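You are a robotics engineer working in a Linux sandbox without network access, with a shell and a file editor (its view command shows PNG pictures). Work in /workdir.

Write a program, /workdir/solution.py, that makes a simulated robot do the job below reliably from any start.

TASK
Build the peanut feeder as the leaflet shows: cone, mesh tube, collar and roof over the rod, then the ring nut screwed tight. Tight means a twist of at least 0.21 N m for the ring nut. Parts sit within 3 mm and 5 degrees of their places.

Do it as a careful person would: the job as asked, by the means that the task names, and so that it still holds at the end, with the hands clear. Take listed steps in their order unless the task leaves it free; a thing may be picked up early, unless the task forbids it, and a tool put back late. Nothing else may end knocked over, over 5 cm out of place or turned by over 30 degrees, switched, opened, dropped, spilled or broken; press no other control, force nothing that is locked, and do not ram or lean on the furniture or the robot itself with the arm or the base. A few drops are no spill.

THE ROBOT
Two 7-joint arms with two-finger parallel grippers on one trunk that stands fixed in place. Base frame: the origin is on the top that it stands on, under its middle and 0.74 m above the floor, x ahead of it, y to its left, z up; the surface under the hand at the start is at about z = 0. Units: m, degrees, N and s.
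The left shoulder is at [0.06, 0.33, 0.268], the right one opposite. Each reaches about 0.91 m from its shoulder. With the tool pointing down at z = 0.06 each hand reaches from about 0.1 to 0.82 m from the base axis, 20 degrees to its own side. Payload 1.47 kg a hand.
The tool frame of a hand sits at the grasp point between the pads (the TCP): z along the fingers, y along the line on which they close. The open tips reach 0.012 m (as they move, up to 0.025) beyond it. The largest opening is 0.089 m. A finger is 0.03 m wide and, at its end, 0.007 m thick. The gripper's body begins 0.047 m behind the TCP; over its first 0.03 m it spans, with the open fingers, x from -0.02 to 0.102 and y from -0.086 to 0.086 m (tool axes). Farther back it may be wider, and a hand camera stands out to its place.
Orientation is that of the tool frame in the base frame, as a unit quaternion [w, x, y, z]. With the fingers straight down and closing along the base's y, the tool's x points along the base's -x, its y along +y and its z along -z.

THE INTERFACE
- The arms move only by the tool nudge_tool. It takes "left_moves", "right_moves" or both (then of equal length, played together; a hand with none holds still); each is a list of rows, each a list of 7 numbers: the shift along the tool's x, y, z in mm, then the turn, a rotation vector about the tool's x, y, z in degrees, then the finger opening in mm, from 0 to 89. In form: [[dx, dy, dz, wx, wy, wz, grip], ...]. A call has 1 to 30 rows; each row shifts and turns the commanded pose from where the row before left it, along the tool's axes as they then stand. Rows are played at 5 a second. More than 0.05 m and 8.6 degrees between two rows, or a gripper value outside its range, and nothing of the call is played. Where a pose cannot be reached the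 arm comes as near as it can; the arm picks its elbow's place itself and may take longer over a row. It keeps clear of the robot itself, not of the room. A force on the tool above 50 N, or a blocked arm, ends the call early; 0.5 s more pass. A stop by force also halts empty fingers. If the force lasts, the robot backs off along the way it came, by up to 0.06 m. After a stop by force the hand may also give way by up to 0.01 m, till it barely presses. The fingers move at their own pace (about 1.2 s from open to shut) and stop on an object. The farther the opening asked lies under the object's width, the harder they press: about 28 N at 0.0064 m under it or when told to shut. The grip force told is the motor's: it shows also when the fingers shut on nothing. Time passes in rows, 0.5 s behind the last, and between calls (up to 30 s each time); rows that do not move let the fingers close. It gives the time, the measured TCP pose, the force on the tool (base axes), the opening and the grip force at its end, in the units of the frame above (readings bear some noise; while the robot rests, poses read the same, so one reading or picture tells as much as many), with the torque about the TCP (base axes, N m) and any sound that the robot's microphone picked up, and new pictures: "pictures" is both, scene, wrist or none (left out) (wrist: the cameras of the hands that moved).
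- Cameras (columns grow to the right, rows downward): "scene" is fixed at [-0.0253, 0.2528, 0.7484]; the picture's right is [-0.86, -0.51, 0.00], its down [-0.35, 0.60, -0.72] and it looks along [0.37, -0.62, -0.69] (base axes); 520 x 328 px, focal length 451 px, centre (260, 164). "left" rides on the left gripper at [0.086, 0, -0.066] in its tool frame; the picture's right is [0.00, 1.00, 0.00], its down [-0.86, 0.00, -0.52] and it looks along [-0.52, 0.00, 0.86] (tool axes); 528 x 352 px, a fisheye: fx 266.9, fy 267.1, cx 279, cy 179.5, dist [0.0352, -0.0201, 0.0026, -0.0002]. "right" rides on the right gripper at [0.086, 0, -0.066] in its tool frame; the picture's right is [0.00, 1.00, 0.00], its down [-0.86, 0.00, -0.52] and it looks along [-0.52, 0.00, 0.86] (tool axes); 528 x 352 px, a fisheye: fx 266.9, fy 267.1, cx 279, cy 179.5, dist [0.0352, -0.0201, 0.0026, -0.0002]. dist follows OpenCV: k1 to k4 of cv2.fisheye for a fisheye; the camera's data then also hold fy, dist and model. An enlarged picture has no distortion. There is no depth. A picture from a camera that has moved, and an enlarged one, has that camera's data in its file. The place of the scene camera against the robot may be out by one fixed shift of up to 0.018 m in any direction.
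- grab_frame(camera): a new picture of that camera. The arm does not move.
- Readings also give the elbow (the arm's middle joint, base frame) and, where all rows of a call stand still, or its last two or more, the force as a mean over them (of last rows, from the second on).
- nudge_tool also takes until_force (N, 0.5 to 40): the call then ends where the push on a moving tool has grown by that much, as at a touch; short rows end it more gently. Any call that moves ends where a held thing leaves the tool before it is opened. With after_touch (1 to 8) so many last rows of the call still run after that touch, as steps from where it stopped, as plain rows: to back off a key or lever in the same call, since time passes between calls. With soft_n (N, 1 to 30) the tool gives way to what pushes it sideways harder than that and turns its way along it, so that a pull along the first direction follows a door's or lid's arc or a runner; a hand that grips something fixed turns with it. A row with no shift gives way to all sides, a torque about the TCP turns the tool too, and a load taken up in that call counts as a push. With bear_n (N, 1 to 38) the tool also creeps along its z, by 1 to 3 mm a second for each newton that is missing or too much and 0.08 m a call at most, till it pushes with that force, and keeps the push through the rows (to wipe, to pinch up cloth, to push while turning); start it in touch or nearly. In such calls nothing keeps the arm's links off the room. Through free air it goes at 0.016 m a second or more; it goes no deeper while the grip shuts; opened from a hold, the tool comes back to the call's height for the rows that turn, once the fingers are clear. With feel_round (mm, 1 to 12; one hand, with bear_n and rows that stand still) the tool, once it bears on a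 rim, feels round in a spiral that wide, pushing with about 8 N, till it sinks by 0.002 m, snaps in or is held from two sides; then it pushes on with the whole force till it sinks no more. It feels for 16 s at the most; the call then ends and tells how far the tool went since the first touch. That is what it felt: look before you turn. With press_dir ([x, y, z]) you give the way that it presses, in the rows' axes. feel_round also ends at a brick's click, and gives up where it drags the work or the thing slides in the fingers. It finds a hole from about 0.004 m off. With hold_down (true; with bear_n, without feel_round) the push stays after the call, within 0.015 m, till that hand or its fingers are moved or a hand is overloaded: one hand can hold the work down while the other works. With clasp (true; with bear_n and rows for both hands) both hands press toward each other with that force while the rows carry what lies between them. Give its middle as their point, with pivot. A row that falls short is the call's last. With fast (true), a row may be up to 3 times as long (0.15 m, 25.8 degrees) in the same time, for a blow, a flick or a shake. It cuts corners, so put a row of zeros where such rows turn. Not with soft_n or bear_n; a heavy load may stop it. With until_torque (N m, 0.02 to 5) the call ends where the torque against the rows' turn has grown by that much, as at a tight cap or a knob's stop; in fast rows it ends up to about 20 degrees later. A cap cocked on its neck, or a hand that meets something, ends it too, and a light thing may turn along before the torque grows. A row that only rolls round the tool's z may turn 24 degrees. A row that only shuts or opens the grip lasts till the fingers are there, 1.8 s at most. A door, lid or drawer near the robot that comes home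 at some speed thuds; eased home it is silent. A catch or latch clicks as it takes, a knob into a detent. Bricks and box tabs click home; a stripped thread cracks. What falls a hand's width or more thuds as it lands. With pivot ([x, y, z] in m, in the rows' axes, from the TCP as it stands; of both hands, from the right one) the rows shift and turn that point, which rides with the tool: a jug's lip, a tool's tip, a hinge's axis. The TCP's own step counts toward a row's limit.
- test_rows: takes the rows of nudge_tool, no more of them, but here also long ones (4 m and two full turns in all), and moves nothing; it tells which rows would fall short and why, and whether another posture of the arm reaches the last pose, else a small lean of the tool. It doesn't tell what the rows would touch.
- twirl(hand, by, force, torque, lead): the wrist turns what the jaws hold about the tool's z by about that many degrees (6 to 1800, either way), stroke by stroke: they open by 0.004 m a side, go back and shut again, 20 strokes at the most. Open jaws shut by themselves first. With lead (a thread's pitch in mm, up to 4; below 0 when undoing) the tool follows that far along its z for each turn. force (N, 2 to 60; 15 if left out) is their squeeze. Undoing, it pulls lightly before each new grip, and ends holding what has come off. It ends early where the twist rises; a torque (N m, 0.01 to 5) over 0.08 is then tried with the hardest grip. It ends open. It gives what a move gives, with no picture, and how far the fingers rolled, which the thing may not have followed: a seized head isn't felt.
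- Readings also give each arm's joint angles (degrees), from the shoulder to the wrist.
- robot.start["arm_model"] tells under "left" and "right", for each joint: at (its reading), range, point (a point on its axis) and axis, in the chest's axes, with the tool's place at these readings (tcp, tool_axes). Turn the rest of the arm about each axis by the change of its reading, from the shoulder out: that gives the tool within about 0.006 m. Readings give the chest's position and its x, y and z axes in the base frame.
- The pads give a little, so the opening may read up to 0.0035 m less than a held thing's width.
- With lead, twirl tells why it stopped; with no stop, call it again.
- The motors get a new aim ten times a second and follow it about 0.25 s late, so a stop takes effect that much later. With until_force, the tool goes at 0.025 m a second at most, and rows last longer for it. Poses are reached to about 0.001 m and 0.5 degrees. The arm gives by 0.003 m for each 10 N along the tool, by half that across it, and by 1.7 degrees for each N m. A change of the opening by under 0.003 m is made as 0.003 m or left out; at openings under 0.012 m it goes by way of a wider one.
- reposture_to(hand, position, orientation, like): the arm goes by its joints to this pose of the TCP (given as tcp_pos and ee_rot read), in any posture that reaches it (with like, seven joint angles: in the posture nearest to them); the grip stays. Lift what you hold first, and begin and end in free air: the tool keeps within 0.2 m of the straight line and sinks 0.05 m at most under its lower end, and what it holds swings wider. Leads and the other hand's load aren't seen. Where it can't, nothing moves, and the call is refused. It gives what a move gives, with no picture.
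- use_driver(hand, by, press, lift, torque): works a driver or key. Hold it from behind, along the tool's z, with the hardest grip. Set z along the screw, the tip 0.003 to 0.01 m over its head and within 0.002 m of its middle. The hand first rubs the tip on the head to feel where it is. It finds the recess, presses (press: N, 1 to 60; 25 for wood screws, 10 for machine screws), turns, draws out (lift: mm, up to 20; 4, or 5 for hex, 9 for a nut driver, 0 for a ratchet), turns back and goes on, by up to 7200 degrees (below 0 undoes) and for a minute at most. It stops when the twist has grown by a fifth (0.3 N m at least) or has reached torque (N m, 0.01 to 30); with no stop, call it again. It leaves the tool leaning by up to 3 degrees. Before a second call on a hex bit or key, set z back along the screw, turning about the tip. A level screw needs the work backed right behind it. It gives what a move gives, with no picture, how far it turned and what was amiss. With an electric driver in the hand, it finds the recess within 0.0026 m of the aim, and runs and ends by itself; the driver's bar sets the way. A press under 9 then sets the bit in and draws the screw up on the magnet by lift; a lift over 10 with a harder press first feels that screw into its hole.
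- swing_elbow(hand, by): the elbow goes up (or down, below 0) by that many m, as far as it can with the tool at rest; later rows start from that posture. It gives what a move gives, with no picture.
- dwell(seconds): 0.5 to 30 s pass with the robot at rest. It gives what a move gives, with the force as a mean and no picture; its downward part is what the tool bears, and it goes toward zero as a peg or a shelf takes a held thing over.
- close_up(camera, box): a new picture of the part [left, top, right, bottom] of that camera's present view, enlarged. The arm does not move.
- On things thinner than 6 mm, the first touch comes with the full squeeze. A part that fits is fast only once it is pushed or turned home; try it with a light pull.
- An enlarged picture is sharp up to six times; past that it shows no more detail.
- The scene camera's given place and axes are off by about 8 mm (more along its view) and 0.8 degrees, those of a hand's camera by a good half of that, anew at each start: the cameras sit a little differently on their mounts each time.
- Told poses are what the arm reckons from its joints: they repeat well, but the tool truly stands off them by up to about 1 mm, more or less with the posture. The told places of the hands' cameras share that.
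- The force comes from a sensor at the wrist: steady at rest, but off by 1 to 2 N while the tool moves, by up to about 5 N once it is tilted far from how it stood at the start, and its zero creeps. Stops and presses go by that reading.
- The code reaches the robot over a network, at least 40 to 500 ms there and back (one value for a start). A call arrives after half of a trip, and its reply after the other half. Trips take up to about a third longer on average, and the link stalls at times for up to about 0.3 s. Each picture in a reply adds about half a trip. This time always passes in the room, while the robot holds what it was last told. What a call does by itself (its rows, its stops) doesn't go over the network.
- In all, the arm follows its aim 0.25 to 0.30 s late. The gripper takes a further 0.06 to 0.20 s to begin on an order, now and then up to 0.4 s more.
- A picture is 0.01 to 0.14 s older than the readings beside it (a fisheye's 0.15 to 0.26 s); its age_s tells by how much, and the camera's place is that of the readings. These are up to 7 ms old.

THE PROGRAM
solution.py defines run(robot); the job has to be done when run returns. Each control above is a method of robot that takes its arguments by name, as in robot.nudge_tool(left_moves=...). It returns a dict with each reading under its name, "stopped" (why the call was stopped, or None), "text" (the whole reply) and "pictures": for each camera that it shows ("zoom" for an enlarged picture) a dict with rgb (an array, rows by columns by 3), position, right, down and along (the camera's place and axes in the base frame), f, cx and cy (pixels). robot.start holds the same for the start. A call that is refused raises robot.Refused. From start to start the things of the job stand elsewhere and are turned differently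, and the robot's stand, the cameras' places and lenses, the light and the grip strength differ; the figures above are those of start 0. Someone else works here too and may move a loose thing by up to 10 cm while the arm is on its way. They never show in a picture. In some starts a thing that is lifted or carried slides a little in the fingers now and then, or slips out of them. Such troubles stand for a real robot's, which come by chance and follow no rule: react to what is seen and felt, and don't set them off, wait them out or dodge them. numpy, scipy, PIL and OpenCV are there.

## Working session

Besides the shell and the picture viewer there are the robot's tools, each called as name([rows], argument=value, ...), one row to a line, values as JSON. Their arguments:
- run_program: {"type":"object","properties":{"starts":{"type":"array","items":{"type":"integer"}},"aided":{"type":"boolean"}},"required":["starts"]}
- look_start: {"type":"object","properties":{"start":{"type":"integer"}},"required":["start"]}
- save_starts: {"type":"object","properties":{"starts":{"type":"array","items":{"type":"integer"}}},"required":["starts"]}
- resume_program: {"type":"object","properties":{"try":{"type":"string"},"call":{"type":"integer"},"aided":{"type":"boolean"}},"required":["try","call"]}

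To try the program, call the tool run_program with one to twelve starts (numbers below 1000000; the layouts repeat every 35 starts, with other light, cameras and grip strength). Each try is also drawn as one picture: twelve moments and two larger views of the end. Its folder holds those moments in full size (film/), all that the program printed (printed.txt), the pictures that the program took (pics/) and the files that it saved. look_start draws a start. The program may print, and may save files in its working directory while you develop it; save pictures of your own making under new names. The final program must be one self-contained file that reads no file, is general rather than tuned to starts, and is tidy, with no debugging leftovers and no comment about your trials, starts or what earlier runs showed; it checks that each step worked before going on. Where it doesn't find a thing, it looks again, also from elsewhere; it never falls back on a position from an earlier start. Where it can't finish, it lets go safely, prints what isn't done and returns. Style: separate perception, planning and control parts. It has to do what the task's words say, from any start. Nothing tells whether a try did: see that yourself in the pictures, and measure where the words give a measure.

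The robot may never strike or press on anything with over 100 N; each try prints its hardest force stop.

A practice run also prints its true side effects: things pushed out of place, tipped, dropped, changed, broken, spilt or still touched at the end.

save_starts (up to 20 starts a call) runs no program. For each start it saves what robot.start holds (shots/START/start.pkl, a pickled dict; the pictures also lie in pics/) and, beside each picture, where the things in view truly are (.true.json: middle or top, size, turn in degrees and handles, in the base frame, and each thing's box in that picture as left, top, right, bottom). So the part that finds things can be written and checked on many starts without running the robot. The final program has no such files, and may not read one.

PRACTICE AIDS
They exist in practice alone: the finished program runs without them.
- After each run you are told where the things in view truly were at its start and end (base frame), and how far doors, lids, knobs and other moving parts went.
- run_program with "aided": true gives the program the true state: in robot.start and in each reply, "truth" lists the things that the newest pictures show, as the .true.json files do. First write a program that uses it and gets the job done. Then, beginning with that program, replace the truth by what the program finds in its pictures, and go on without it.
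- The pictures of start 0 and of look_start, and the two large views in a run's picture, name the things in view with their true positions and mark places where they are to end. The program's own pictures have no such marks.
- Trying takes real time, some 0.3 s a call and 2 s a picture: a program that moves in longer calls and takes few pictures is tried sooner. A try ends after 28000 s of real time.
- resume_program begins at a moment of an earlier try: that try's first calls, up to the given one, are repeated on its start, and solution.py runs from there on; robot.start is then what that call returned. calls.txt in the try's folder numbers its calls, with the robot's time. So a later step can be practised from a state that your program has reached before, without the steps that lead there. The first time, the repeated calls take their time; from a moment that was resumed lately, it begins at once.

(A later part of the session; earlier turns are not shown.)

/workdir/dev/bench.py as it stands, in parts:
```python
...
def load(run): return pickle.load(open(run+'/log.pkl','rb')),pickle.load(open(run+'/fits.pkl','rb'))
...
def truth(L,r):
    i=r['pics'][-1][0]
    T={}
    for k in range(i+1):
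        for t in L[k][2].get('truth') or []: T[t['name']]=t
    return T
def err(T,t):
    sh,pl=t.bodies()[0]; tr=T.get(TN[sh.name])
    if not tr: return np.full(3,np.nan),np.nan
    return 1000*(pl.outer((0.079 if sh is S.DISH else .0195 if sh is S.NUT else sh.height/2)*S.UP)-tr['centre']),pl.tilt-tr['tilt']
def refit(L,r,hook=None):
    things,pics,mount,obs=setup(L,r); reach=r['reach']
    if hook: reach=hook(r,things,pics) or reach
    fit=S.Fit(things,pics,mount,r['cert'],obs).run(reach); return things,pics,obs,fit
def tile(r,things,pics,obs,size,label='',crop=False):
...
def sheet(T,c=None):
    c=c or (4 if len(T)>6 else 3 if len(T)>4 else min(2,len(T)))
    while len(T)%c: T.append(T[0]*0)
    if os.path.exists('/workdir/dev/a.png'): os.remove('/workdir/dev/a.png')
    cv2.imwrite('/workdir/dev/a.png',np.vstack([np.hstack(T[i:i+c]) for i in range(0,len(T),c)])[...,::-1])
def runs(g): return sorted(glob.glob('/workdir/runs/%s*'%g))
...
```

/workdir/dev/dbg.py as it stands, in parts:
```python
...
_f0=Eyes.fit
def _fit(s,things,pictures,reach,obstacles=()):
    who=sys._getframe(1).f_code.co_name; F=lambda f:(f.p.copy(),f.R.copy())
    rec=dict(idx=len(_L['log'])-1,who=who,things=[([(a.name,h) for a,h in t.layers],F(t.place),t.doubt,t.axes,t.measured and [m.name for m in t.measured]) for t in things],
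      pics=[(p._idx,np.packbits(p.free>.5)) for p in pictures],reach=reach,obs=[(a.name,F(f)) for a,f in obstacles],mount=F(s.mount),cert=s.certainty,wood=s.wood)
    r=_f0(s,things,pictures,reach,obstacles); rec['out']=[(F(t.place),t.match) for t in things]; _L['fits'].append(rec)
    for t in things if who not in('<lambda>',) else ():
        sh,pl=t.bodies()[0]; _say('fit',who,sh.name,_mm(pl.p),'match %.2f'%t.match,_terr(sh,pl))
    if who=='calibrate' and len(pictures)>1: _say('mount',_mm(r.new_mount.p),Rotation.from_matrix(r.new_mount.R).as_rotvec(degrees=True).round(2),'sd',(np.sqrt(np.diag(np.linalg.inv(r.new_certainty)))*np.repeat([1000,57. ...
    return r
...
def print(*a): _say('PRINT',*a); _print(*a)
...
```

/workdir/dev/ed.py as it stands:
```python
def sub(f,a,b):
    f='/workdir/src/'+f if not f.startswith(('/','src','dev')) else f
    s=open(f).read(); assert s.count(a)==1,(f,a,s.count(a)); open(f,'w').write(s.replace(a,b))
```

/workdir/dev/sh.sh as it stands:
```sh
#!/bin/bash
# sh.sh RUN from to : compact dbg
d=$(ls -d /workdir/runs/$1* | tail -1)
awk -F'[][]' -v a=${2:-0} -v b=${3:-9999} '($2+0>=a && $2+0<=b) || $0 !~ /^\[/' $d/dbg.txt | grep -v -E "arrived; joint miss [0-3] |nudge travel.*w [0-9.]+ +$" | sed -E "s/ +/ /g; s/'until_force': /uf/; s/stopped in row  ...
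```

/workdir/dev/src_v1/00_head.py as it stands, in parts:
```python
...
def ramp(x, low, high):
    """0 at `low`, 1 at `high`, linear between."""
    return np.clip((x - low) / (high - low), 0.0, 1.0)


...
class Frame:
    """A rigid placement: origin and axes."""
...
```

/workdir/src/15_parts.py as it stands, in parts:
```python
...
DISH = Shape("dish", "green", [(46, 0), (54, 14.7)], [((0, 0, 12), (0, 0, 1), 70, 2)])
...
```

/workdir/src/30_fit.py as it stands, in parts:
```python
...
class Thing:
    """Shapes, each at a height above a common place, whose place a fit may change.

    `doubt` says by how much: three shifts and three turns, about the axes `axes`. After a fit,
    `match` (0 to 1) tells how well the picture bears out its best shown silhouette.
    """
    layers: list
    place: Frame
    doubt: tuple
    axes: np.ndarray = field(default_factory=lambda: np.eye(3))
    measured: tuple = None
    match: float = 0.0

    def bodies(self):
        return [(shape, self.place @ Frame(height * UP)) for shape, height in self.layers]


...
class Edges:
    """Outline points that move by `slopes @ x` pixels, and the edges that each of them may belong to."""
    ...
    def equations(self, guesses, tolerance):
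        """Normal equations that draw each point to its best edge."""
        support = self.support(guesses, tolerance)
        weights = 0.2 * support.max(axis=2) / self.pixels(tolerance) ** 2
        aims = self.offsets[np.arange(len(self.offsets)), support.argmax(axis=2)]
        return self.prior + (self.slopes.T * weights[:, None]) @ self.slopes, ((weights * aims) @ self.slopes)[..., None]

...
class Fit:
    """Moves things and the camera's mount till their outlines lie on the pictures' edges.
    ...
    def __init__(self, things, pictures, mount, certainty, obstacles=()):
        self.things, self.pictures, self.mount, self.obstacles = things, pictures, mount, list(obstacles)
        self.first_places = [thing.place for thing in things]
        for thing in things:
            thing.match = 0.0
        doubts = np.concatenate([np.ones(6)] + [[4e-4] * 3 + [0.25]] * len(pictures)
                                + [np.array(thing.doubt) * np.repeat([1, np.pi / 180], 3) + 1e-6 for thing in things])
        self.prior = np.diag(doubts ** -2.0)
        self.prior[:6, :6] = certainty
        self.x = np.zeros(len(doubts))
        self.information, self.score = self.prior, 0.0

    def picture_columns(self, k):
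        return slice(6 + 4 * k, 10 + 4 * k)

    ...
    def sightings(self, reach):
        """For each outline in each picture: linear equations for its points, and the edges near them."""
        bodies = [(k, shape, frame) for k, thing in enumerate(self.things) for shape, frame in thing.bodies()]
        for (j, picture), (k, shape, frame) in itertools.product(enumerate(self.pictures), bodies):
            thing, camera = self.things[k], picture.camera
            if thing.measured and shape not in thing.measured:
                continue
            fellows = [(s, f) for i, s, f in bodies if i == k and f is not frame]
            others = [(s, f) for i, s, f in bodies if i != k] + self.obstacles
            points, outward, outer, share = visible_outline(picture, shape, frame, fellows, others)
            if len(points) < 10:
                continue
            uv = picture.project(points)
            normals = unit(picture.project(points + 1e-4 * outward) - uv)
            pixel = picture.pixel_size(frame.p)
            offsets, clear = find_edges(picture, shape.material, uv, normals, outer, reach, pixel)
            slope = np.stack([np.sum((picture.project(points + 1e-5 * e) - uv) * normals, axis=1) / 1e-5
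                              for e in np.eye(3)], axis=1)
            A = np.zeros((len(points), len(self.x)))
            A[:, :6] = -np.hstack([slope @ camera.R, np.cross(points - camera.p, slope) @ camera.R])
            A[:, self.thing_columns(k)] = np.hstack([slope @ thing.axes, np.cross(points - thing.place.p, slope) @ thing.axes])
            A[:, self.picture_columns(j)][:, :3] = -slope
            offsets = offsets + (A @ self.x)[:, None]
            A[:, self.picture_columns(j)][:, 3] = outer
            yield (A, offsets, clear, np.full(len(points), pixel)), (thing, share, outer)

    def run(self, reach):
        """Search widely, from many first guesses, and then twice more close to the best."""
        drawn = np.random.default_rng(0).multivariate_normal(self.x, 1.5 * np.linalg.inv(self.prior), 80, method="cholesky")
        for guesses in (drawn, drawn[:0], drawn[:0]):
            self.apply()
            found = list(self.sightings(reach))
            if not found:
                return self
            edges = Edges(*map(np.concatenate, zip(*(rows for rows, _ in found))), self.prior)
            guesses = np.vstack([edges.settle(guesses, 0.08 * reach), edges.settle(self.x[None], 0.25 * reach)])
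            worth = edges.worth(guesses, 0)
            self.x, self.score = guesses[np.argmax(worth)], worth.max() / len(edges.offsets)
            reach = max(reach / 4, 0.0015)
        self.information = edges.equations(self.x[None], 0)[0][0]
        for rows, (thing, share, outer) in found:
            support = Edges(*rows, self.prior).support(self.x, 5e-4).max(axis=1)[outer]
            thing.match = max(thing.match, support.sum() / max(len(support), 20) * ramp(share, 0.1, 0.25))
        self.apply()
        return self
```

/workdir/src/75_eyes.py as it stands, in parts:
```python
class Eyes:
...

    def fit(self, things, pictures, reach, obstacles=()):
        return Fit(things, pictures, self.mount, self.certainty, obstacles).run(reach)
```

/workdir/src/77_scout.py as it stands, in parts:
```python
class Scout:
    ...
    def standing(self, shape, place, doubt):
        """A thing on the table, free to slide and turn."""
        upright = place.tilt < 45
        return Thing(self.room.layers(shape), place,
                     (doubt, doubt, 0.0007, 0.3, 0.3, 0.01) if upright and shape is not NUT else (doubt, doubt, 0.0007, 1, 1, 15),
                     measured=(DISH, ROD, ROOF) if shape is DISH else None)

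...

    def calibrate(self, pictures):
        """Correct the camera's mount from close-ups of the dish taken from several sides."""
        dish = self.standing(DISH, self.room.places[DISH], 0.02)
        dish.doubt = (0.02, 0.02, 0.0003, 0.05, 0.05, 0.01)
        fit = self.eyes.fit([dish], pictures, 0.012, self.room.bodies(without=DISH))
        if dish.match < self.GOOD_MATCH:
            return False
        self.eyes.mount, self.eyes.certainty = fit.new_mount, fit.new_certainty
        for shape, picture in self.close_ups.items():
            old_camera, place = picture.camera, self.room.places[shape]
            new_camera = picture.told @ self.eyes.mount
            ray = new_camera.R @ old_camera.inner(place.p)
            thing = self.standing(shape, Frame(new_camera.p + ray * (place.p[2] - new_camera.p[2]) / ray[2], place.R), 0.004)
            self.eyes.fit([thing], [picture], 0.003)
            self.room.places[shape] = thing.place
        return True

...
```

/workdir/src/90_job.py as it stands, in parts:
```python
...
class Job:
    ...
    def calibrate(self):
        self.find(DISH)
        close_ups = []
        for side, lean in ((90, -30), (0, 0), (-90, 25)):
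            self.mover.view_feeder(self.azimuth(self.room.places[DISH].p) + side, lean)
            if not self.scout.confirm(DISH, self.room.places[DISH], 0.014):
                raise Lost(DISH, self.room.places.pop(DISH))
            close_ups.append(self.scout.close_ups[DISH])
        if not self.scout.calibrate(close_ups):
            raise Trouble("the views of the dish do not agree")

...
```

View /workdir/runs/022_start4/film.png

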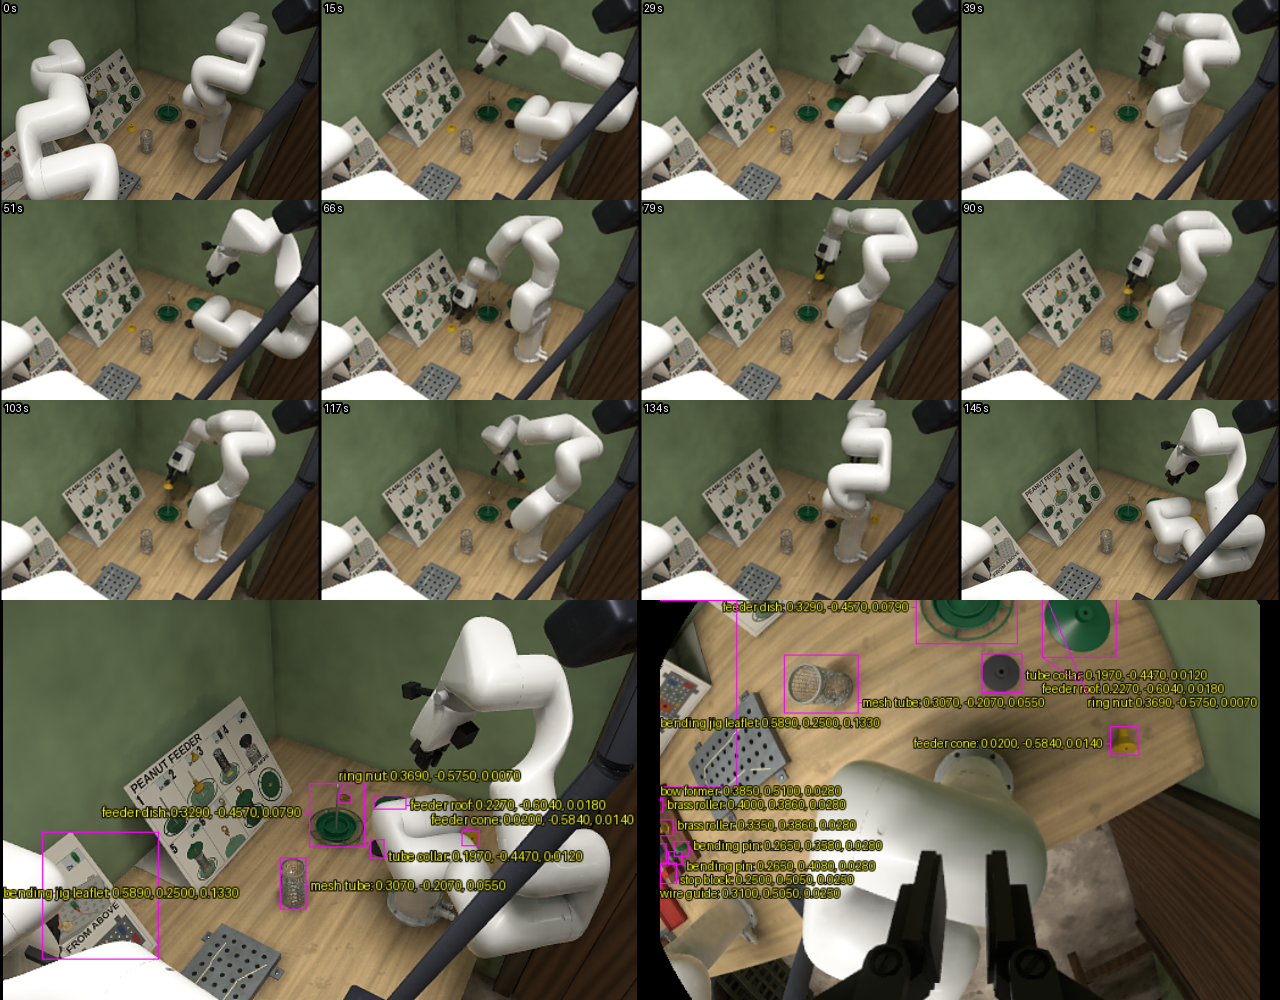

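```bash
cd /workdir && bash dev/sh.sh 022_start4 0 21 200; cat dev/vf.py dev/bench.py dev/replay.py
```

```text
[1] park_left_arm<work<run 17 t 4.2 p [66.4,-623.7,261.0] F [0.0,0.0,0.1] Tz 0.0 w 88.8 
[1] route to [259.0,-543.0,367.0,-90.0,-31.0] cost 0.0 min 0.0 slack 52 cpu 1
[4] fit confirm dish [231.1,-584.4,-0.1] match 0.13 err [-97.9,-127.3,-0.1] tilt 0.1/0
[5] fit confirm roof [230.8,-604.1,0.1] match 0.93 err [3.8,-0.1,0.1] tilt 0.0/0
[6] fit confirm ring nut [355.7,-565.5,11.7] match 0.63 err [4.8,3.8,-0.1] tilt 104.2/104 yaw 73/72.0
[6] route to [321.0,-347.0,367.0,-0.0,-31.0] cost 0.0 min 0.0 slack 50 cpu 2
[9] fit confirm dish [326.4,-452.7,0.1] match 0.81 err [-2.6,4.4,0.1] tilt 0.1/0
[10] fit confirm cone [434.3,-274.3,0.1] match 0.91 err [-1.7,3.7,-0.4] tilt 0.1/0
[11] fit confirm mesh tube [304.7,-202.3,0.1] match 0.48 err [-2.3,4.7,0.1] tilt 0.0/0
[11] route to [281.0,-79.0,367.0,90.0,-31.0] cost 0.0 min 0.0 slack 66 cpu 4
[14] fit confirm collar [5.6,14.4,-0.0] match 0.02 err [-191.4,461.4,-0.0] tilt 0.0/0
[15] fit confirm collar [-10.3,-29.3,-0.0] match 0.04 err [-207.3,417.7,-0.0] tilt 0.0/0
[15] room -0.753 0.7 [([0.495,-0.31],2),([0.485,0.27],0)]
[15] route to [223.0,-558.0,212.0,45.0,-30.0] cost 0.4 min 0.4 slack 44 cpu 6
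[17] fit confirm dish [323.4,-454.5,0.2] match 0.81 err [-5.6,2.7,0.2] tilt 0.2/0
[17] route to [303.0,-446.0,257.0,-25.0,0.0] cost 0.0 min 0.0 slack 45 cpu 7
[19] fit confirm dish [331.9,-454.7,0.3] match 0.80 err [3.0,2.5,0.3] tilt 0.1/0
[19] route to [294.0,-535.0,243.0,-115.0,25.0] cost 0.0 min 0.0 slack 60 cpu 8
[21] fit confirm dish [330.8,-461.7,0.3] match 0.75 err [1.8,-4.5,0.3] tilt 0.1/0
[21] fit calibrate dish [330.6,-460.8,0.5] match 0.72 err [1.6,-3.7,0.5] tilt 0.1/0
[21] mount [2.6,-4.0,4.4] [-0.01 -0.42 0.66] sd [0.39 0.62 0.49 0.1 0.09 0.12]
[21] fit calibrate roof [230.8,-606.0,0.7] match 0.92 
[21] fit calibrate ring nut [354.7,-570.8,11.9] match 0.62 err [3.7,-1.7,0.2] tilt 104.0/104 yaw 72/72.0
[21] fit calibrate dish [330.9,-460.5,0.4] match 0.74 err [1.9,-3.5,0.4] tilt 0.0/0
[21] fit calibrate cone [437.9,-275.1,0.3] match 0.91 err [1.9,2.9,-0.2] tilt 0.0/0
[21] fit calibrate mesh tube [308.8,-203.5,0.7] match 0.58 err [1.6,3.4,0.7] tilt 0.2/0
[21] room -0.748 0.7 [([0.495,-0.315],1),([0.49,0.265],1)]
[21] route to [210.0,-538.0,298.0,-108.0,-15.0] cost 0.8 min 0.8 slack 54 cpu 11
# vf.py RUN:idx,idx ... : contact sheet of refitted fits
import sys; from bench import *
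J=[]
for a in sys.argv[1:]:
    g,ids=a.split(':'); run=runs(g)[-1]; L,F=load(run); ids=[int(x) for x in ids.split(',')]
    J+=[(os.path.basename(run).replace('start',''),L,r) for r in {r['idx']:r for r in F if r['idx'] in ids}.values()]
size=400 if len(J)>6 else 520 if len(J)>4 else 700 if len(J)>1 else 900
sheet([tile(r,*refit(L,r)[:3],size,n) for n,L,r in J])
# bench.py RUNGLOB [filter] : rerun logged fits with the current source
import sys,pickle,glob,os,types,time,numpy as np,cv2
src=''.join(open(f).read() for f in sorted(glob.glob('/workdir/src/*.py')))
S=types.ModuleType('S'); sys.modules['S']=S; exec(src,S.__dict__)
SH={s.name:s for s in (S.DISH,S.ROD,*S.PARTS)}
TN={'dish':'feeder dish','cone':'feeder cone','mesh tube':'mesh tube','collar':'tube collar','roof':'feeder roof','ring nut':'ring nut'}
def load(run): return pickle.load(open(run+'/log.pkl','rb')),pickle.load(open(run+'/fits.pkl','rb'))
def setup(L,r):
    F=lambda f:S.Frame(*f); mount=F(r['mount']); pics=[]
    for i,free in r['pics']:
        d=L[i][2]['pictures']; p=S.Picture(d.get('zoom') or d['right'],mount,r['wood']); p.free=np.unpackbits(free)[:p.free.size].reshape(p.free.shape).astype(np.float32); pics.append(p)
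    things=[S.Thing([(SH[n],h) for n,h in l],F(pl),db,ax,me and tuple(SH[n] for n in me)) for l,pl,db,ax,me in r['things']]
    return things,pics,mount,[(SH[n],F(f)) for n,f in r['obs']]
def truth(L,r):
    i=r['pics'][-1][0]
    T={}
    for k in range(i+1):
        for t in L[k][2].get('truth') or []: T[t['name']]=t
    return T
def err(T,t):
    sh,pl=t.bodies()[0]; tr=T.get(TN[sh.name])
    if not tr: return np.full(3,np.nan),np.nan
    return 1000*(pl.outer((0.079 if sh is S.DISH else .0195 if sh is S.NUT else sh.height/2)*S.UP)-tr['centre']),pl.tilt-tr['tilt']
def refit(L,r,hook=None):
    things,pics,mount,obs=setup(L,r); reach=r['reach']
    if hook: reach=hook(r,things,pics) or reach
    fit=S.Fit(things,pics,mount,r['cert'],obs).run(reach); return things,pics,obs,fit
def tile(r,things,pics,obs,size,label='',crop=False):
    p=pics[-1]; im=p.rgb.copy(); im=(255*(im/255.)**.75).astype(np.uint8); im[p.free<.5]=im[p.free<.5]*0.6+np.array([0,0,60]); k=size/max(im.shape[:2])
    im=cv2.resize(im,None,fx=k,fy=k,interpolation=cv2.INTER_AREA if k<1 else cv2.INTER_CUBIC); t=np.zeros((size,size,3),np.uint8); t[:im.shape[0],:im.shape[1]]=im[:size,:size]
    A=[b for th in things for b in th.bodies()]+list(obs)
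    for th in things:
        for sh,f in th.bodies():
            if th.measured and sh not in th.measured: continue
            pts,_,outer,_=S.visible_outline(p,sh,f,[b for b in A if b[0] is not sh])
            for (u,v),o in zip(p.project(pts),outer): cv2.circle(t,(int((u+.5)*k),int((v+.5)*k)),1 if size>380 else 0,(255,0,0) if o else (0,80,255),-1)
    s='%s %d %s %s'%(label,r['idx'],r['who'][:12],' '.join('%s %.2f'%(th.layers[0][0].name[:6],th.match) for th in things))
    for c,w in (((0,0,0),3),((255,255,255),1)): cv2.putText(t,s,(3,14),0,.42,c,w)
    return t
def sheet(T,c=None):
    c=c or (4 if len(T)>6 else 3 if len(T)>4 else min(2,len(T)))
    while len(T)%c: T.append(T[0]*0)
    if os.path.exists('/workdir/dev/a.png'): os.remove('/workdir/dev/a.png')
    cv2.imwrite('/workdir/dev/a.png',np.vstack([np.hstack(T[i:i+c]) for i in range(0,len(T),c)])[...,::-1])
def runs(g): return sorted(glob.glob('/workdir/runs/%s*'%g))
if __name__=='__main__':
    for run in runs(sys.argv[1]):
        L,F=load(run)
        for r in F:
            name=r['things'][0][0][0][0]
            if len(sys.argv)>2 and not eval(sys.argv[2],dict(r,name=name)): continue
            t0=time.time(); things,pics,obs,fit=refit(L,r); T=truth(L,r)
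            print(r['idx'],r['who'][:12],*['%s m %.2f(%.2f) e %s t %.1f |'%(t.layers[0][0].name,t.match,o[1],err(T,t)[0].round(1).tolist(),err(T,t)[1]) for t,o in zip(things,r['out'])],'%.1fs'%(time.time()-t0))
# replay a logged run through the current program (calls answered from the log) to rebuild fits.pkl; only valid while the calls stay the same
import sys,pickle,glob,os,importlib.util,numpy as np
sys.path.insert(0,'/workdir')
run=sorted(glob.glob('/workdir/runs/%s*'%sys.argv[1]))[-1]
L=pickle.load(open(run+'/log.pkl','rb'))
class Rf(Exception): pass
class R:
    Refused=Rf; start=L[0][2]; i=0
    def __getattr__(s,n):
        def call(**kw):
            s.i+=1; assert L[s.i][0]==n,(s.i,n,L[s.i][0]); return L[s.i][2]
        return call
src=''.join(open(f).read() for f in sorted(glob.glob(sys.argv[2]+'/*.py')))+open('/workdir/dev/dbg.py').read()
os.makedirs('/tmp/rp',exist_ok=True); os.chdir('/tmp/rp'); import types; m=types.ModuleType('m'); sys.modules['m']=m; exec(src,m.__dict__); m.run(R())
os.system('cp fits.pkl %s/fits.pkl'%run)
```

```bash
cd /workdir && for s in 0 2 5; do echo == $s; grep -E "fit calibrate|mount|measure_over_rod|measure_on" runs/022_start$s/dbg.txt | cut -c1-130 | sed 's/, /,/g'; done
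```

```text
== 0
[26] fit calibrate dish [183.5,-130.3,0.1] match 0.82 err [0.4,-0.2,0.1] tilt 0.1/0
[26] mount [0.5,-3.5,-0.3] [-0.3   0.28 -0.15] sd [0.29 0.41 0.38 0.05 0.05 0.1 ]
[26] fit calibrate collar [250.8,-484.7,0.3] match 0.73 err [0.8,0.3,0.3] tilt 0.0/0
[26] fit calibrate roof [382.7,-497.8,-0.0] match 0.94 err [1.7,0.2,-0.0] tilt 0.1/0
[26] fit calibrate mesh tube [381.4,-130.0,0.4] match 0.59 err [1.4,0.1,0.4] tilt 0.1/0
[26] fit calibrate ring nut [354.7,-385.0,11.7] match 0.56 err [-0.4,0.4,-0.1] tilt 104.3/104 yaw 63/63.0
[26] fit calibrate cone [332.7,-282.6,0.0] match 0.81 err [1.7,0.4,-0.5] tilt 0.0/0
[26] fit calibrate dish [183.6,-130.1,-0.2] match 0.81 err [0.6,-0.1,-0.2] tilt 0.0/0
[41] fit measure_over_rod cone [185.4,-129.8,184.0] match 0.84 err [0.8,0.5,0.5] tilt 2.4/3
[41] fit measure_over_rod dish [183.6,-130.1,-0.3] match 0.69 err [0.7,-0.2,-0.3] tilt 0.1/0
[50] fit measure_on_feeder dish [184.1,-130.0,0.0] match 0.89 err [1.3,0.9,0.0] tilt 0.2/0
[50] fit measure_on_feeder cone [184.6,-130.3,3.9] match 0.97 err [0.6,0.6,-0.6] tilt 0.1/0
[78] fit measure_over_rod mesh tube [185.5,-129.5,188.0] match 0.38 err [1.9,-0.6,-0.0] tilt 0.6/0
[78] fit measure_over_rod dish [183.7,-130.3,-0.3] match 0.62 err [0.8,0.7,-0.3] tilt 0.1/0
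[86] fit measure_on_feeder dish [182.6,-130.4,-0.3] match 0.87 err [1.1,0.4,-0.3] tilt 0.4/0
[86] fit measure_on_feeder mesh tube [181.2,-132.3,3.9] match 0.42 err [-0.3,-0.5,-0.1] tilt 0.9/0
[101] fit measure_over_rod collar [184.1,-130.8,187.3] match 0.55 err [0.7,0.2,0.3] tilt 2.0/0
[101] fit measure_over_rod dish [182.8,-130.7,-0.1] match 0.83 err [1.1,0.3,-0.1] tilt 0.2/0
[110] fit measure_on_feeder dish [183.5,-130.2,0.2] match 0.85 err [1.4,0.7,0.2] tilt 0.1/0
[110] fit measure_on_feeder collar [182.8,-130.3,106.9] match 0.62 err [0.9,0.7,0.9] tilt 0.4/0
[125] fit measure_over_rod roof [183.9,-131.5,189.1] match 0.78 err [0.9,0.4,0.1] tilt 0.4/0
[125] fit measure_over_rod dish [183.0,-130.5,-0.1] match 0.67 err [1.0,0.4,-0.1] tilt 0.1/0
[134] fit measure_on_feeder dish [182.5,-130.3,-0.3] match 0.83 err [0.6,0.7,-0.3] tilt 0.1/0
[134] fit measure_on_feeder roof [182.7,-130.6,113.5] match 0.93 err [0.7,0.4,-0.5] tilt 0.1/0
[151] fit measure_over_rod ring nut [184.6,-128.7,187.8] match 0.77 err [0.4,0.5,0.2] tilt 5.3/5 yaw -105/-105.0
[151] fit measure_over_rod dish [182.8,-130.4,-0.1] match 0.67 err [0.9,0.4,-0.1] tilt 0.2/0
[156] fit measure_over_rod ring nut [182.8,-130.9,175.9] match 0.83 err [0.9,0.4,0.3] tilt 5.7/6 yaw -105/-105.0
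[156] fit measure_over_rod dish [182.5,-130.5,-0.1] match 0.56 err [0.7,0.3,-0.1] tilt 0.2/0
[163] fit measure_on_feeder dish [183.0,-130.5,0.1] match 0.83 err [0.6,0.3,0.1] tilt 0.3/0
[164] fit measure_on_feeder ring nut [182.5,-130.4,154.8] match 0.76 err [0.4,0.6,0.3] tilt 0.1/0 yaw 75/-105.0
[166] fit measure_on_feeder dish [183.2,-131.0,0.1] match 0.85 err [0.8,-0.2,0.1] tilt 0.4/0
[167] fit measure_on_feeder ring nut [183.0,-130.7,153.6] match 0.73 err [1.0,0.3,-0.9] tilt 0.0/0 yaw 75/-105.0
[257]    nudge roll<screw<tighten 8 {'bear_n': 5,'until_torque': 0.08} t 509.1 p [182.9,-130.1,188.6] F [-1.3,-0.5,0.9] Tz -0
[279] fit measure_on_feeder dish [184.5,-130.9,0.0] match 0.80 err [0.3,0.3,0.0] tilt 0.2/0
[280] fit measure_on_feeder ring nut [184.9,-130.8,150.2] match 0.69 err [0.9,0.1,-0.3] tilt 0.1/0 yaw 161/162.0
== 2
[23] fit calibrate dish [409.1,-329.9,0.0] match 0.73 err [0.2,1.9,0.0] tilt 0.1/0
[23] mount [1.3,5.3,1.7] [-0.29  0.09 -0.21] sd [0.32 0.55 0.43 0.08 0.06 0.1 ]
[23] fit calibrate roof [439.9,-584.5,-0.9] match 0.94 err [0.9,4.4,-0.9] tilt 0.3/0
[23] fit calibrate dish [409.4,-329.5,-0.1] match 0.75 err [0.5,2.2,-0.1] tilt 0.2/0
[23] fit calibrate cone [294.5,-197.7,0.1] match 0.88 err [-2.5,1.3,-0.4] tilt 0.1/0
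[23] fit calibrate ring nut [264.5,-575.8,11.6] match 0.56 err [-1.1,2.3,-0.3] tilt 104.3/104 yaw -138/-139.0
[54] fit measure_over_rod cone [411.4,-329.6,187.9] match 0.80 err [1.1,1.4,0.4] tilt 0.8/1
[54] fit measure_over_rod dish [410.9,-329.4,-0.2] match 0.74 err [1.6,2.0,-0.2] tilt 0.5/0
[63] fit measure_on_feeder dish [411.0,-329.7,-0.6] match 0.84 err [1.7,2.6,-0.6] tilt 0.5/0
[63] fit measure_on_feeder cone [411.1,-330.4,3.3] match 0.95 err [2.1,2.5,-1.2] tilt 0.5/0
[78] fit measure_over_rod mesh tube [411.9,-331.6,187.8] match 0.51 err [0.8,0.8,-0.2] tilt 0.4/1
[78] fit measure_over_rod dish [412.0,-330.2,-0.6] match 0.61 err [2.6,2.5,-0.6] tilt 0.4/0
[86] fit measure_on_feeder dish [411.6,-330.5,-0.7] match 0.82 err [1.9,1.8,-0.7] tilt 0.8/0
[86] fit measure_on_feeder mesh tube [410.8,-330.5,3.3] match 0.61 err [1.4,2.0,-0.7] tilt 0.8/0
[101] fit measure_over_rod collar [411.7,-330.6,188.2] match 0.65 err [1.4,1.0,0.1] tilt 2.5/0
[101] fit measure_over_rod dish [411.4,-329.6,-0.3] match 0.79 err [1.9,2.7,-0.3] tilt 0.6/0
[110] fit measure_on_feeder dish [411.3,-329.8,-0.6] match 0.79 err [2.0,2.5,-0.6] tilt 0.5/0
[110] fit measure_on_feeder collar [411.6,-330.6,105.9] match 0.86 err [1.5,2.3,-0.1] tilt 1.0/0
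[127] fit measure_over_rod roof [413.2,-332.3,187.5] match 0.74 err [2.1,0.9,-0.5] tilt 0.7/1
[127] fit measure_over_rod dish [412.3,-330.9,-0.5] match 0.67 err [2.9,1.4,-0.5] tilt 0.5/0
[136] fit measure_on_feeder dish [412.3,-330.2,-0.6] match 0.91 err [2.7,2.1,-0.6] tilt 0.6/0
[136] fit measure_on_feeder roof [411.9,-331.6,113.0] match 0.92 err [1.8,1.3,-1.0] tilt 0.5/0
[156] fit measure_over_rod ring nut [410.1,-332.0,186.9] match 0.78 err [0.2,0.8,-0.6] tilt 0.7/0 yaw 150/150.0
[156] fit measure_over_rod dish [409.7,-332.3,-0.8] match 0.79 err [0.4,0.7,-0.8] tilt 0.2/0
[164] fit measure_on_feeder dish [408.8,-332.5,-0.4] match 0.81 err [0.1,0.2,-0.4] tilt 0.3/0
[165] fit measure_on_feeder ring nut [408.9,-332.4,154.2] match 0.77 err [-0.1,0.5,-0.3] tilt 0.0/0 yaw 150/150.0
[167] fit measure_on_feeder dish [408.7,-332.9,-0.2] match 0.79 err [0.1,-0.1,-0.2] tilt 0.3/0
[168] fit measure_on_feeder ring nut [408.7,-332.9,153.1] match 0.72 err [-0.3,0.0,-1.4] tilt 0.2/0 yaw 150/150.0
[253]    nudge roll<screw<tighten 8 {'bear_n': 5,'until_torque': 0.08} t 529.2 p [408.9,-331.5,188.2] F [-0.1,0.6,0.0] Tz -0.
== 5
[18] fit calibrate dish [400.2,-401.9,0.5] match 0.78 err [0.2,-0.8,0.5] tilt 0.1/0
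[18] mount [0.7,-2.9,8.5] [-0.1  -0.26 -0.12] sd [0.31 0.42 0.38 0.06 0.05 0.1 ]
[18] fit calibrate collar [423.9,-606.7,0.3] match 0.70 err [0.9,-0.7,0.3] tilt 0.2/0
[18] fit calibrate ring nut [303.7,-677.1,11.8] match 0.41 err [0.9,-0.5,0.1] tilt 103.9/104 yaw -117/-117.0
[18] fit calibrate dish [400.1,-402.0,0.5] match 0.69 err [0.3,-0.9,0.5] tilt 0.2/0
[55] fit measure_over_rod cone [400.9,-402.9,188.6] match 0.75 err [0.9,-0.8,0.1] tilt 0.3/0
[55] fit measure_over_rod dish [399.8,-401.8,0.1] match 0.71 err [-0.2,-0.9,0.1] tilt 0.0/0
[64] fit measure_on_feeder dish [399.6,-402.8,0.5] match 0.77 err [0.5,0.0,0.5] tilt 0.1/0
[64] fit measure_on_feeder cone [399.8,-403.0,4.1] match 0.98 err [0.8,-0.1,-0.4] tilt 0.1/0
[80] fit measure_over_rod mesh tube [400.6,-403.7,187.6] match 0.47 err [-0.1,-0.8,0.6] tilt 0.3/0
[80] fit measure_over_rod dish [399.2,-403.3,-0.0] match 0.50 err [0.2,-0.3,-0.0] tilt 0.0/0
[88] fit measure_on_feeder dish [400.2,-402.4,0.4] match 0.73 err [1.1,0.5,0.4] tilt 0.1/0
[88] fit measure_on_feeder mesh tube [398.1,-402.2,4.9] match 0.63 err [0.2,0.6,0.9] tilt 1.2/0
[103] fit measure_over_rod collar [399.4,-401.8,188.1] match 0.59 err [0.8,-0.8,0.1] tilt 2.2/0
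[103] fit measure_over_rod dish [399.6,-402.9,0.6] match 0.72 err [0.4,0.0,0.6] tilt 0.2/0
[112] fit measure_on_feeder dish [399.6,-402.6,0.4] match 0.77 err [0.5,0.3,0.4] tilt 0.1/0
[112] fit measure_on_feeder collar [399.0,-402.6,107.0] match 0.83 err [-0.0,0.3,1.0] tilt 0.4/0
[127] fit measure_over_rod roof [400.9,-404.9,188.3] match 0.64 err [-0.2,0.1,0.3] tilt 0.1/0
[127] fit measure_over_rod dish [399.2,-403.2,0.1] match 0.53 err [0.2,-0.3,0.1] tilt 0.1/0
[136] fit measure_on_feeder dish [399.6,-402.7,0.1] match 0.84 err [0.4,0.1,0.1] tilt 0.2/0
[136] fit measure_on_feeder roof [399.4,-403.6,114.1] match 0.91 err [0.4,-0.6,0.1] tilt 0.1/0
[152] fit measure_over_rod ring nut [400.4,-403.6,189.7] match 0.91 err [0.3,0.4,1.2] tilt 0.2/0 yaw -15/-15.0
[152] fit measure_over_rod dish [399.7,-402.8,0.1] match 0.37 err [0.6,-0.1,0.1] tilt 0.2/0
[160] fit measure_on_feeder dish [399.1,-403.2,0.3] match 0.83 err [0.1,-0.5,0.3] tilt 0.2/0
[161] fit measure_on_feeder ring nut [399.2,-403.6,154.9] match 0.59 err [0.3,-0.6,0.4] tilt 0.1/0 yaw 165/-15.0
[163] fit measure_on_feeder dish [399.5,-402.8,0.2] match 0.82 err [0.4,-0.1,0.2] tilt 0.2/0
[164] fit measure_on_feeder ring nut [399.6,-402.7,153.9] match 0.55 err [0.6,0.4,-0.6] tilt 0.2/0 yaw 165/-15.0
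```

```bash
cd /workdir/dev && export OMP_NUM_THREADS=1 OPENBLAS_NUM_THREADS=1 && sed -i 's/S.visible_outline(p,sh,f,\[b for b in A if b\[0\] is not sh\])/S.visible_outline(p,sh,f,[],[b for b in A if b[0] is not sh])/' bench.py && cat > t_cal.py <<'E'
# t_cal.py RUNGLOB : calibration fits: picture shifts, and overlay of each picture
import sys; from bench import *
T_=[]
for run in runs(sys.argv[1]):
    L,F=load(run)
    for r in F:
        if r['who']=='calibrate' and len(r['pics'])>1:
            things,pics,obs,fit=refit(L,r); T=truth(L,r)
            print(os.path.basename(run),'m %.2f score %.2f'%(things[0].match,fit.score),'err',err(T,things[0])[0].round(1),'mount',(fit.x[:6]*np.repeat([1000,57.3],3)).round(2),'\n    pics',[(fit.x[fit.picture_columns(k)]*[1000,1000,1000,1]).round(1).tolist() for k in range(len(pics))])
            T_+=[tile(r,things,[p],obs,520,os.path.basename(run)) for p in pics]
if len(sys.argv)>2: sheet(T_,3)
E
python3 t_cal.py 022; python3 t_cal.py 022_start4 v
```

```text
022_start0 m 0.82 score 0.57 err [ 0.4 -0.2  0.1] mount [ 0.48 -3.54 -0.27 -0.3   0.28 -0.15] 
    pics [[-0.1, -0.3, -0.3, -0.1], [0.4, 0.4, 0.0, 0.0], [-0.3, -0.1, 0.3, -0.1]]
022_start2 m 0.73 score 0.38 err [0.2 1.9 0. ] mount [ 1.28  5.34  1.69 -0.29  0.09 -0.21] 
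    pics [[0.3, -0.4, -0.1, 0.1], [-0.0, 0.7, -0.0, -0.3], [-0.3, -0.3, -0.1, -0.1]]
022_start4 m 0.72 score 0.26 err [ 1.6 -3.7  0.5] mount [ 2.56 -3.98  4.41 -0.01 -0.42  0.66] 
    pics [[0.1, -0.4, -0.0, -0.0], [0.1, 0.5, 0.0, -0.0], [-0.2, -0.1, -0.2, -0.2]]
022_start5 m 0.78 score 0.48 err [ 0.2 -0.8  0.5] mount [ 0.74 -2.93  8.53 -0.1  -0.26 -0.12] 
    pics [[-0.0, 0.1, -0.1, -0.1], [0.0, -0.1, 0.0, -0.2], [0.0, 0.0, 0.0, -0.2]]
022_start4 m 0.72 score 0.26 err [ 1.6 -3.7  0.5] mount [ 2.56 -3.98  4.41 -0.01 -0.42  0.66] 
    pics [[0.1, -0.4, -0.0, -0.0], [0.1, 0.5, 0.0, -0.0], [-0.2, -0.1, -0.2, -0.2]]
```

View /workdir/dev/a.png

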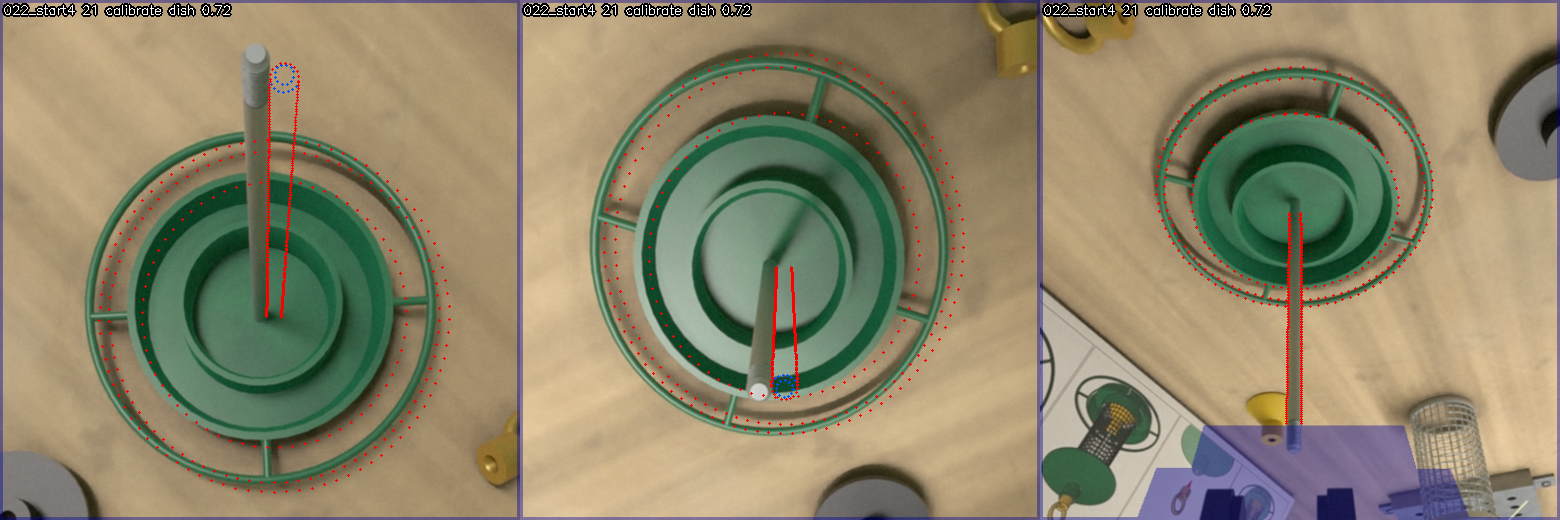

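```bash
cd /workdir/dev && export OMP_NUM_THREADS=1 OPENBLAS_NUM_THREADS=1 && python3 - <<'E'
from ed import sub
sub('30_fit.py','''    `match` (0 to 1) tells how well the picture bears out its best shown silhouette.''','''    `match` (0 to 1) tells how well every picture bears out the silhouette that it shows best.''')
sub('30_fit.py','''        self.first_places = [thing.place for thing in things]
        for thing in things:
            thing.match = 0.0
''','''        self.first_places = [thing.place for thing in things]
''')
sub('30_fit.py','''(thing, share, outer)

    def run(self, reach):
        """Search widely, from many first guesses, and then twice more close to the best."""
''','''(j, k, share, outer)

    def run(self, reach, shifts=()):
        """Search widely, from many first guesses, and then twice more close to the best.

        `shifts` tells, where that is known, how to move each picture's camera so that the outlines fit.
        """
        for k, shift in enumerate(shifts):
            self.x[self.picture_columns(k)][:3] = shift
        matches = np.zeros((len(self.pictures), len(self.things)))
''')
sub('30_fit.py','''            if not found:
                return self
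''','''            if not found:
                break
''')
sub('30_fit.py','''            reach = max(reach / 4, 0.0015)
        self.information = edges.equations(self.x[None], 0)[0][0]
        for rows, (thing, share, outer) in found:
            support = Edges(*rows, self.prior).support(self.x, 5e-4).max(axis=1)[outer]
            thing.match = max(thing.match, support.sum() / max(len(support), 20) * ramp(share, 0.1, 0.25))
''','''            self.information = edges.equations(self.x[None], 0)[0][0]
            reach = max(reach / 4, 0.0015)
        for rows, (j, k, share, outer) in found:
            support = Edges(*rows, self.prior).support(self.x, 5e-4).max(axis=1)[outer]
            matches[j, k] = max(matches[j, k], support.sum() / max(len(support), 20) * ramp(share, 0.1, 0.25))
        for thing, match in zip(self.things, matches.min(axis=0)):
            thing.match = match
''')
sub('75_eyes.py','''    def fit(self, things, pictures, reach, obstacles=()):
        return Fit(things, pictures, self.mount, self.certainty, obstacles).run(reach)''','''    def fit(self, things, pictures, reach, obstacles=(), shifts=()):
        return Fit(things, pictures, self.mount, self.certainty, obstacles).run(reach, shifts)''')
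sub('77_scout.py','''    def calibrate(self, pictures):
        """Correct the camera's mount from close-ups of the dish taken from several sides."""
        dish = self.standing(DISH, self.room.places[DISH], 0.02)
        dish.doubt = (0.02, 0.02, 0.0003, 0.05, 0.05, 0.01)
        fit = self.eyes.fit([dish], pictures, 0.012, self.room.bodies(without=DISH))
''','''    def calibrate(self, pictures, places):
        """Correct the camera's mount from close-ups of the dish from several sides, and its place in each."""
        dish = Thing(self.room.stack, Frame(np.mean(places, axis=0) * [1, 1, 0]), (0.02, 0.02, 0.0003, 0.05, 0.05, 0.01))
        shifts = [dish.place.p - place + picture.camera.p - (picture.told @ self.eyes.mount).p
                  for picture, place in zip(pictures, places)]
        fit = self.eyes.fit([dish], pictures, 0.006, self.room.bodies(without=DISH), shifts)
''')
sub('90_job.py','''        close_ups = []
''','''        close_ups, places = [], []
''')
sub('90_job.py','''        if not self.scout.calibrate(close_ups):''','''            places.append(self.room.places[DISH].p)
        if not self.scout.calibrate(close_ups, places):''')
sub('dev/dbg.py' if 0 else '/workdir/dev/dbg.py','def _fit(s,things,pictures,reach,obstacles=()):','def _fit(s,things,pictures,reach,obstacles=(),shifts=()):')
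sub('/workdir/dev/dbg.py','r=_f0(s,things,pictures,reach,obstacles); rec','rec["shifts"]=shifts; r=_f0(s,things,pictures,reach,obstacles,shifts); rec')
sub('/workdir/dev/bench.py',".run(reach); return",".run(reach,r.get('shifts',())); return")
E
cat > t_cal.py <<'E'
# t_cal.py RUNGLOB : calibration fits: picture shifts, and overlay of each picture
import sys; from bench import *
T_=[]
for run in runs(sys.argv[1]):
    L,F=load(run)
    for r in F:
        if r['who']=='calibrate' and len(r['pics'])>1:
            if 'shifts' not in r:
                pl=[];sh=[]
                for i,_ in r['pics']:
                    q=[q for q in F if q['who']=='confirm' and q['pics'][0][0]==i][0]
                    th,pc,_,_=refit(L,q); pl.append(th[0].place.p); sh.append(pc[0].camera.p-pc[0].told.p)
                m=np.mean(pl,0)*[1,1,0]; r['shifts']=[m-p+s for p,s in zip(pl,sh)]; r['reach']=.006
                t=r['things'][0]; r['things']=[(t[0],(m,np.eye(3)),*t[2:])]
            things,pics,obs,fit=refit(L,r); T=truth(L,r)
            print(os.path.basename(run),'m %.2f score %.2f'%(things[0].match,fit.score),'err',err(T,things[0])[0].round(1),'mount',(fit.x[:6]*np.repeat([1000,57.3],3)).round(2),'\n    pics',[(fit.x[fit.picture_columns(k)]*[1000,1000,1000,1]).round(1).tolist() for k in range(len(pics))])
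            T_+=[tile(r,things,[p],obs,520,os.path.basename(run)) for p in pics]
if len(sys.argv)>2: sheet(T_,3)
E
python3 t_cal.py 022; cd ..; bash dev/sh.sh 022_start2 240 300 200 | tail -40
```

```text
022_start0 m 0.79 score 0.57 err [ 0.4 -0.2 -0. ] mount [ 0.51 -3.42 -0.16 -0.27  0.3  -0.24] 
    pics [[-0.1, -0.3, -0.3, -0.1], [0.3, 0.4, -0.0, 0.0], [-0.2, -0.1, 0.4, -0.1]]
022_start2 m 0.74 score 0.57 err [-0.2  0.4 -0. ] mount [ 1.69  5.5  -0.07 -0.07  0.16 -0.27] 
    pics [[-0.1, -0.0, 0.0, -0.1], [0.1, -0.1, 0.1, -0.1], [-0.0, 0.2, -0.1, -0.1]]
022_start4 m 0.73 score 0.54 err [ 0.5 -0.   0. ] mount [ 5.71 -2.21  6.96  0.12 -0.57  0.82] 
    pics [[-0.0, -0.1, -0.1, -0.0], [0.1, 0.0, -0.0, -0.2], [-0.1, 0.0, 0.1, -0.2]]
022_start5 m 0.70 score 0.48 err [ 0.3 -0.7  0. ] mount [ 1.   -2.65  9.01 -0.01 -0.31 -0.18] 
    pics [[0.0, 0.1, -0.2, -0.1], [0.0, -0.0, 0.0, -0.2], [-0.0, -0.1, 0.1, -0.2]]
[242] set_fingers<screw<tighten 1 t 509.1 p [409.1,-333.3,188.7] F [0.0,0.2,-0.4] Tz -0.03 w 5.6 
[243] roll<screw<tighten 8 {'bear_n': 5,'until_torque': 0.08} t 512.2 p [409.9,-331.9,188.7] F [0.4,1.6,3.2] Tz 0.01 w 5.6 
[244] set_fingers<screw<tighten 1 t 514.2 p [409.9,-331.9,188.6] F [-0.1,0.1,-0.6] Tz -0.01 w 39.9 
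[245] roll<screw<tighten 4 t 515.8 p [409.1,-333.1,186.2] F [-0.1,0.1,-0.2] Tz -0.02 w 39.9 
[246] go<screw<tighten 1 {uf8} t 516.7 p [409.0,-332.7,188.5] F [-0.4,0.1,-0.3] Tz -0.02 w 39.9 
[247] set_fingers<screw<tighten 1 t 518.3 p [409.1,-332.9,188.5] F [0.5,-0.8,-0.4] Tz -0.02 w 30.0 
[248] roll<screw<tighten 8 {'bear_n': 5} t 520.6 p [409.6,-332.0,188.3] F [1.2,1.1,5.3] Tz -0.01 w 30.0 
[249] set_fingers<screw<tighten 1 t 522.4 p [409.6,-332.0,188.2] F [-0.1,0.2,-0.5] Tz -0.02 w 39.6 
[250] roll<screw<tighten 4 t 523.9 p [408.7,-332.8,185.4] F [0.2,0.0,-0.6] Tz -0.02 w 39.6 
[251] go<screw<tighten 1 {uf8} t 524.9 p [409.0,-332.5,188.6] F [0.0,-0.2,-0.5] Tz -0.02 w 39.6 
[252] set_fingers<screw<tighten 1 t 526.6 p [409.1,-332.7,188.5] F [0.7,-1.1,-0.5] Tz -0.02 w 5.6 
[253] roll<screw<tighten 8 {'bear_n': 5,'until_torque': 0.08} t 529.2 p [408.9,-331.5,188.2] F [-0.1,0.6,0.0] Tz -0.06 w 5.6 STOP7 the torque grew by the amount asked; the commanded pose is now the me
[254] roll<bear<tighten 2 {'bear_n': 10.0} t 530.4 p [409.8,-331.6,188.6] F [-6.6,0.8,14.5] Tz -0.02 w 5.6 
[255] roll<bear<tighten 2 {'bear_n': 17.5} t 531.5 p [409.1,-331.5,188.1] F [-4.9,-0.3,16.7] Tz 0.0 w 5.6 
[256] roll<bear<tighten 2 {'bear_n': 25.0} t 532.7 p [409.0,-331.5,188.0] F [-4.3,2.2,23.0] Tz -0.02 w 5.6 
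[257] roll<bear<tighten 2 {'bear_n': 25.0} t 533.8 p [409.1,-331.4,187.8] F [-3.6,-0.4,24.2] Tz 0.06 w 5.6 
[258] roll<bear<tighten 2 {'bear_n': 25.0} t 535.0 p [409.0,-331.4,187.8] F [-0.8,0.2,24.5] Tz 0.09 w 5.6 
[259] roll<bear<tighten 2 {'bear_n': 25.0} t 536.1 p [409.0,-331.3,187.7] F [-0.3,0.1,24.3] Tz 0.11 w 5.6 
[260] roll<bear<tighten 2 {'bear_n': 25.0} t 537.3 p [409.0,-331.3,187.6] F [-0.4,0.5,24.6] Tz 0.12 w 5.6 
[261] roll<bear<tighten 2 {'bear_n': 25.0} t 538.4 p [409.1,-331.3,187.3] F [-0.6,-0.1,24.6] Tz 0.12 w 5.6 
[262] roll<bear<tighten 2 {'bear_n': 25.0} t 539.5 p [409.1,-331.2,186.9] F [1.3,-2.4,24.3] Tz 0.17 w 5.6 
[263] roll<bear<tighten 2 {'bear_n': 26.5} t 540.7 p [409.2,-331.2,186.1] F [-1.5,0.6,26.4] Tz 0.25 w 5.6 
[264] roll<bear<tighten 2 {'bear_n': 28.0} t 541.9 p [409.3,-331.2,186.1] F [-1.8,0.6,27.2] Tz 0.27 w 5.6 
[265] roll<bear<tighten 2 {'bear_n': 29.5} t 543.0 p [409.2,-331.1,186.1] F [-0.2,-1.6,28.8] Tz 0.31 w 5.6 
[266] roll<bear<tighten 2 {'bear_n': 31.0} t 544.1 p [409.2,-331.1,186.0] F [0.1,-0.3,30.7] Tz 0.35 w 5.9 
[267] roll<bear<tighten 2 {'bear_n': 16.25} t 545.3 p [408.4,-331.9,186.2] F [5.1,-0.3,16.5] Tz 0.13 w 5.6 
[268] roll<bear<tighten 2 {'bear_n': 2} t 546.5 p [405.9,-331.5,186.3] F [3.4,-1.3,4.7] Tz 0.04 w 5.6 
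[269] set_fingers<screw<tighten 1 t 548.4 p [406.0,-331.6,186.1] F [-0.2,0.1,-0.7] Tz -0.01 w 39.9 
[270] rise<travel<view 1 t 549.5 p [403.5,-330.9,191.2] F [0.0,0.3,-0.6] Tz -0.01 w 39.9 
[270] PRINT Trying again to tighten the nut: no safe way for the arm.
[270] PRINT Trying again to tighten the nut: no safe way for the arm.
[270] PRINT Trying again to tighten the nut: no safe way for the arm.
[270] PRINT Trying again to tighten the nut: no safe way for the arm.
[270] PRINT Trying again to tighten the nut: no safe way for the arm.
[270] PRINT Trying again to tighten the nut: no safe way for the arm.
[270] PRINT Trying again to tighten the nut: no safe way for the arm.
[270] PRINT Trying again to tighten the nut: no safe way for the arm.
[270] PRINT Stopped: could not tighten the nut. Not done: tighten the nut.
[271] leave<run<run 2 t 554.6 p [403.5,-331.5,240.6] F [-0.1,0.5,-0.2] Tz -0.01 w 39.9 
[271] cpu 76
```

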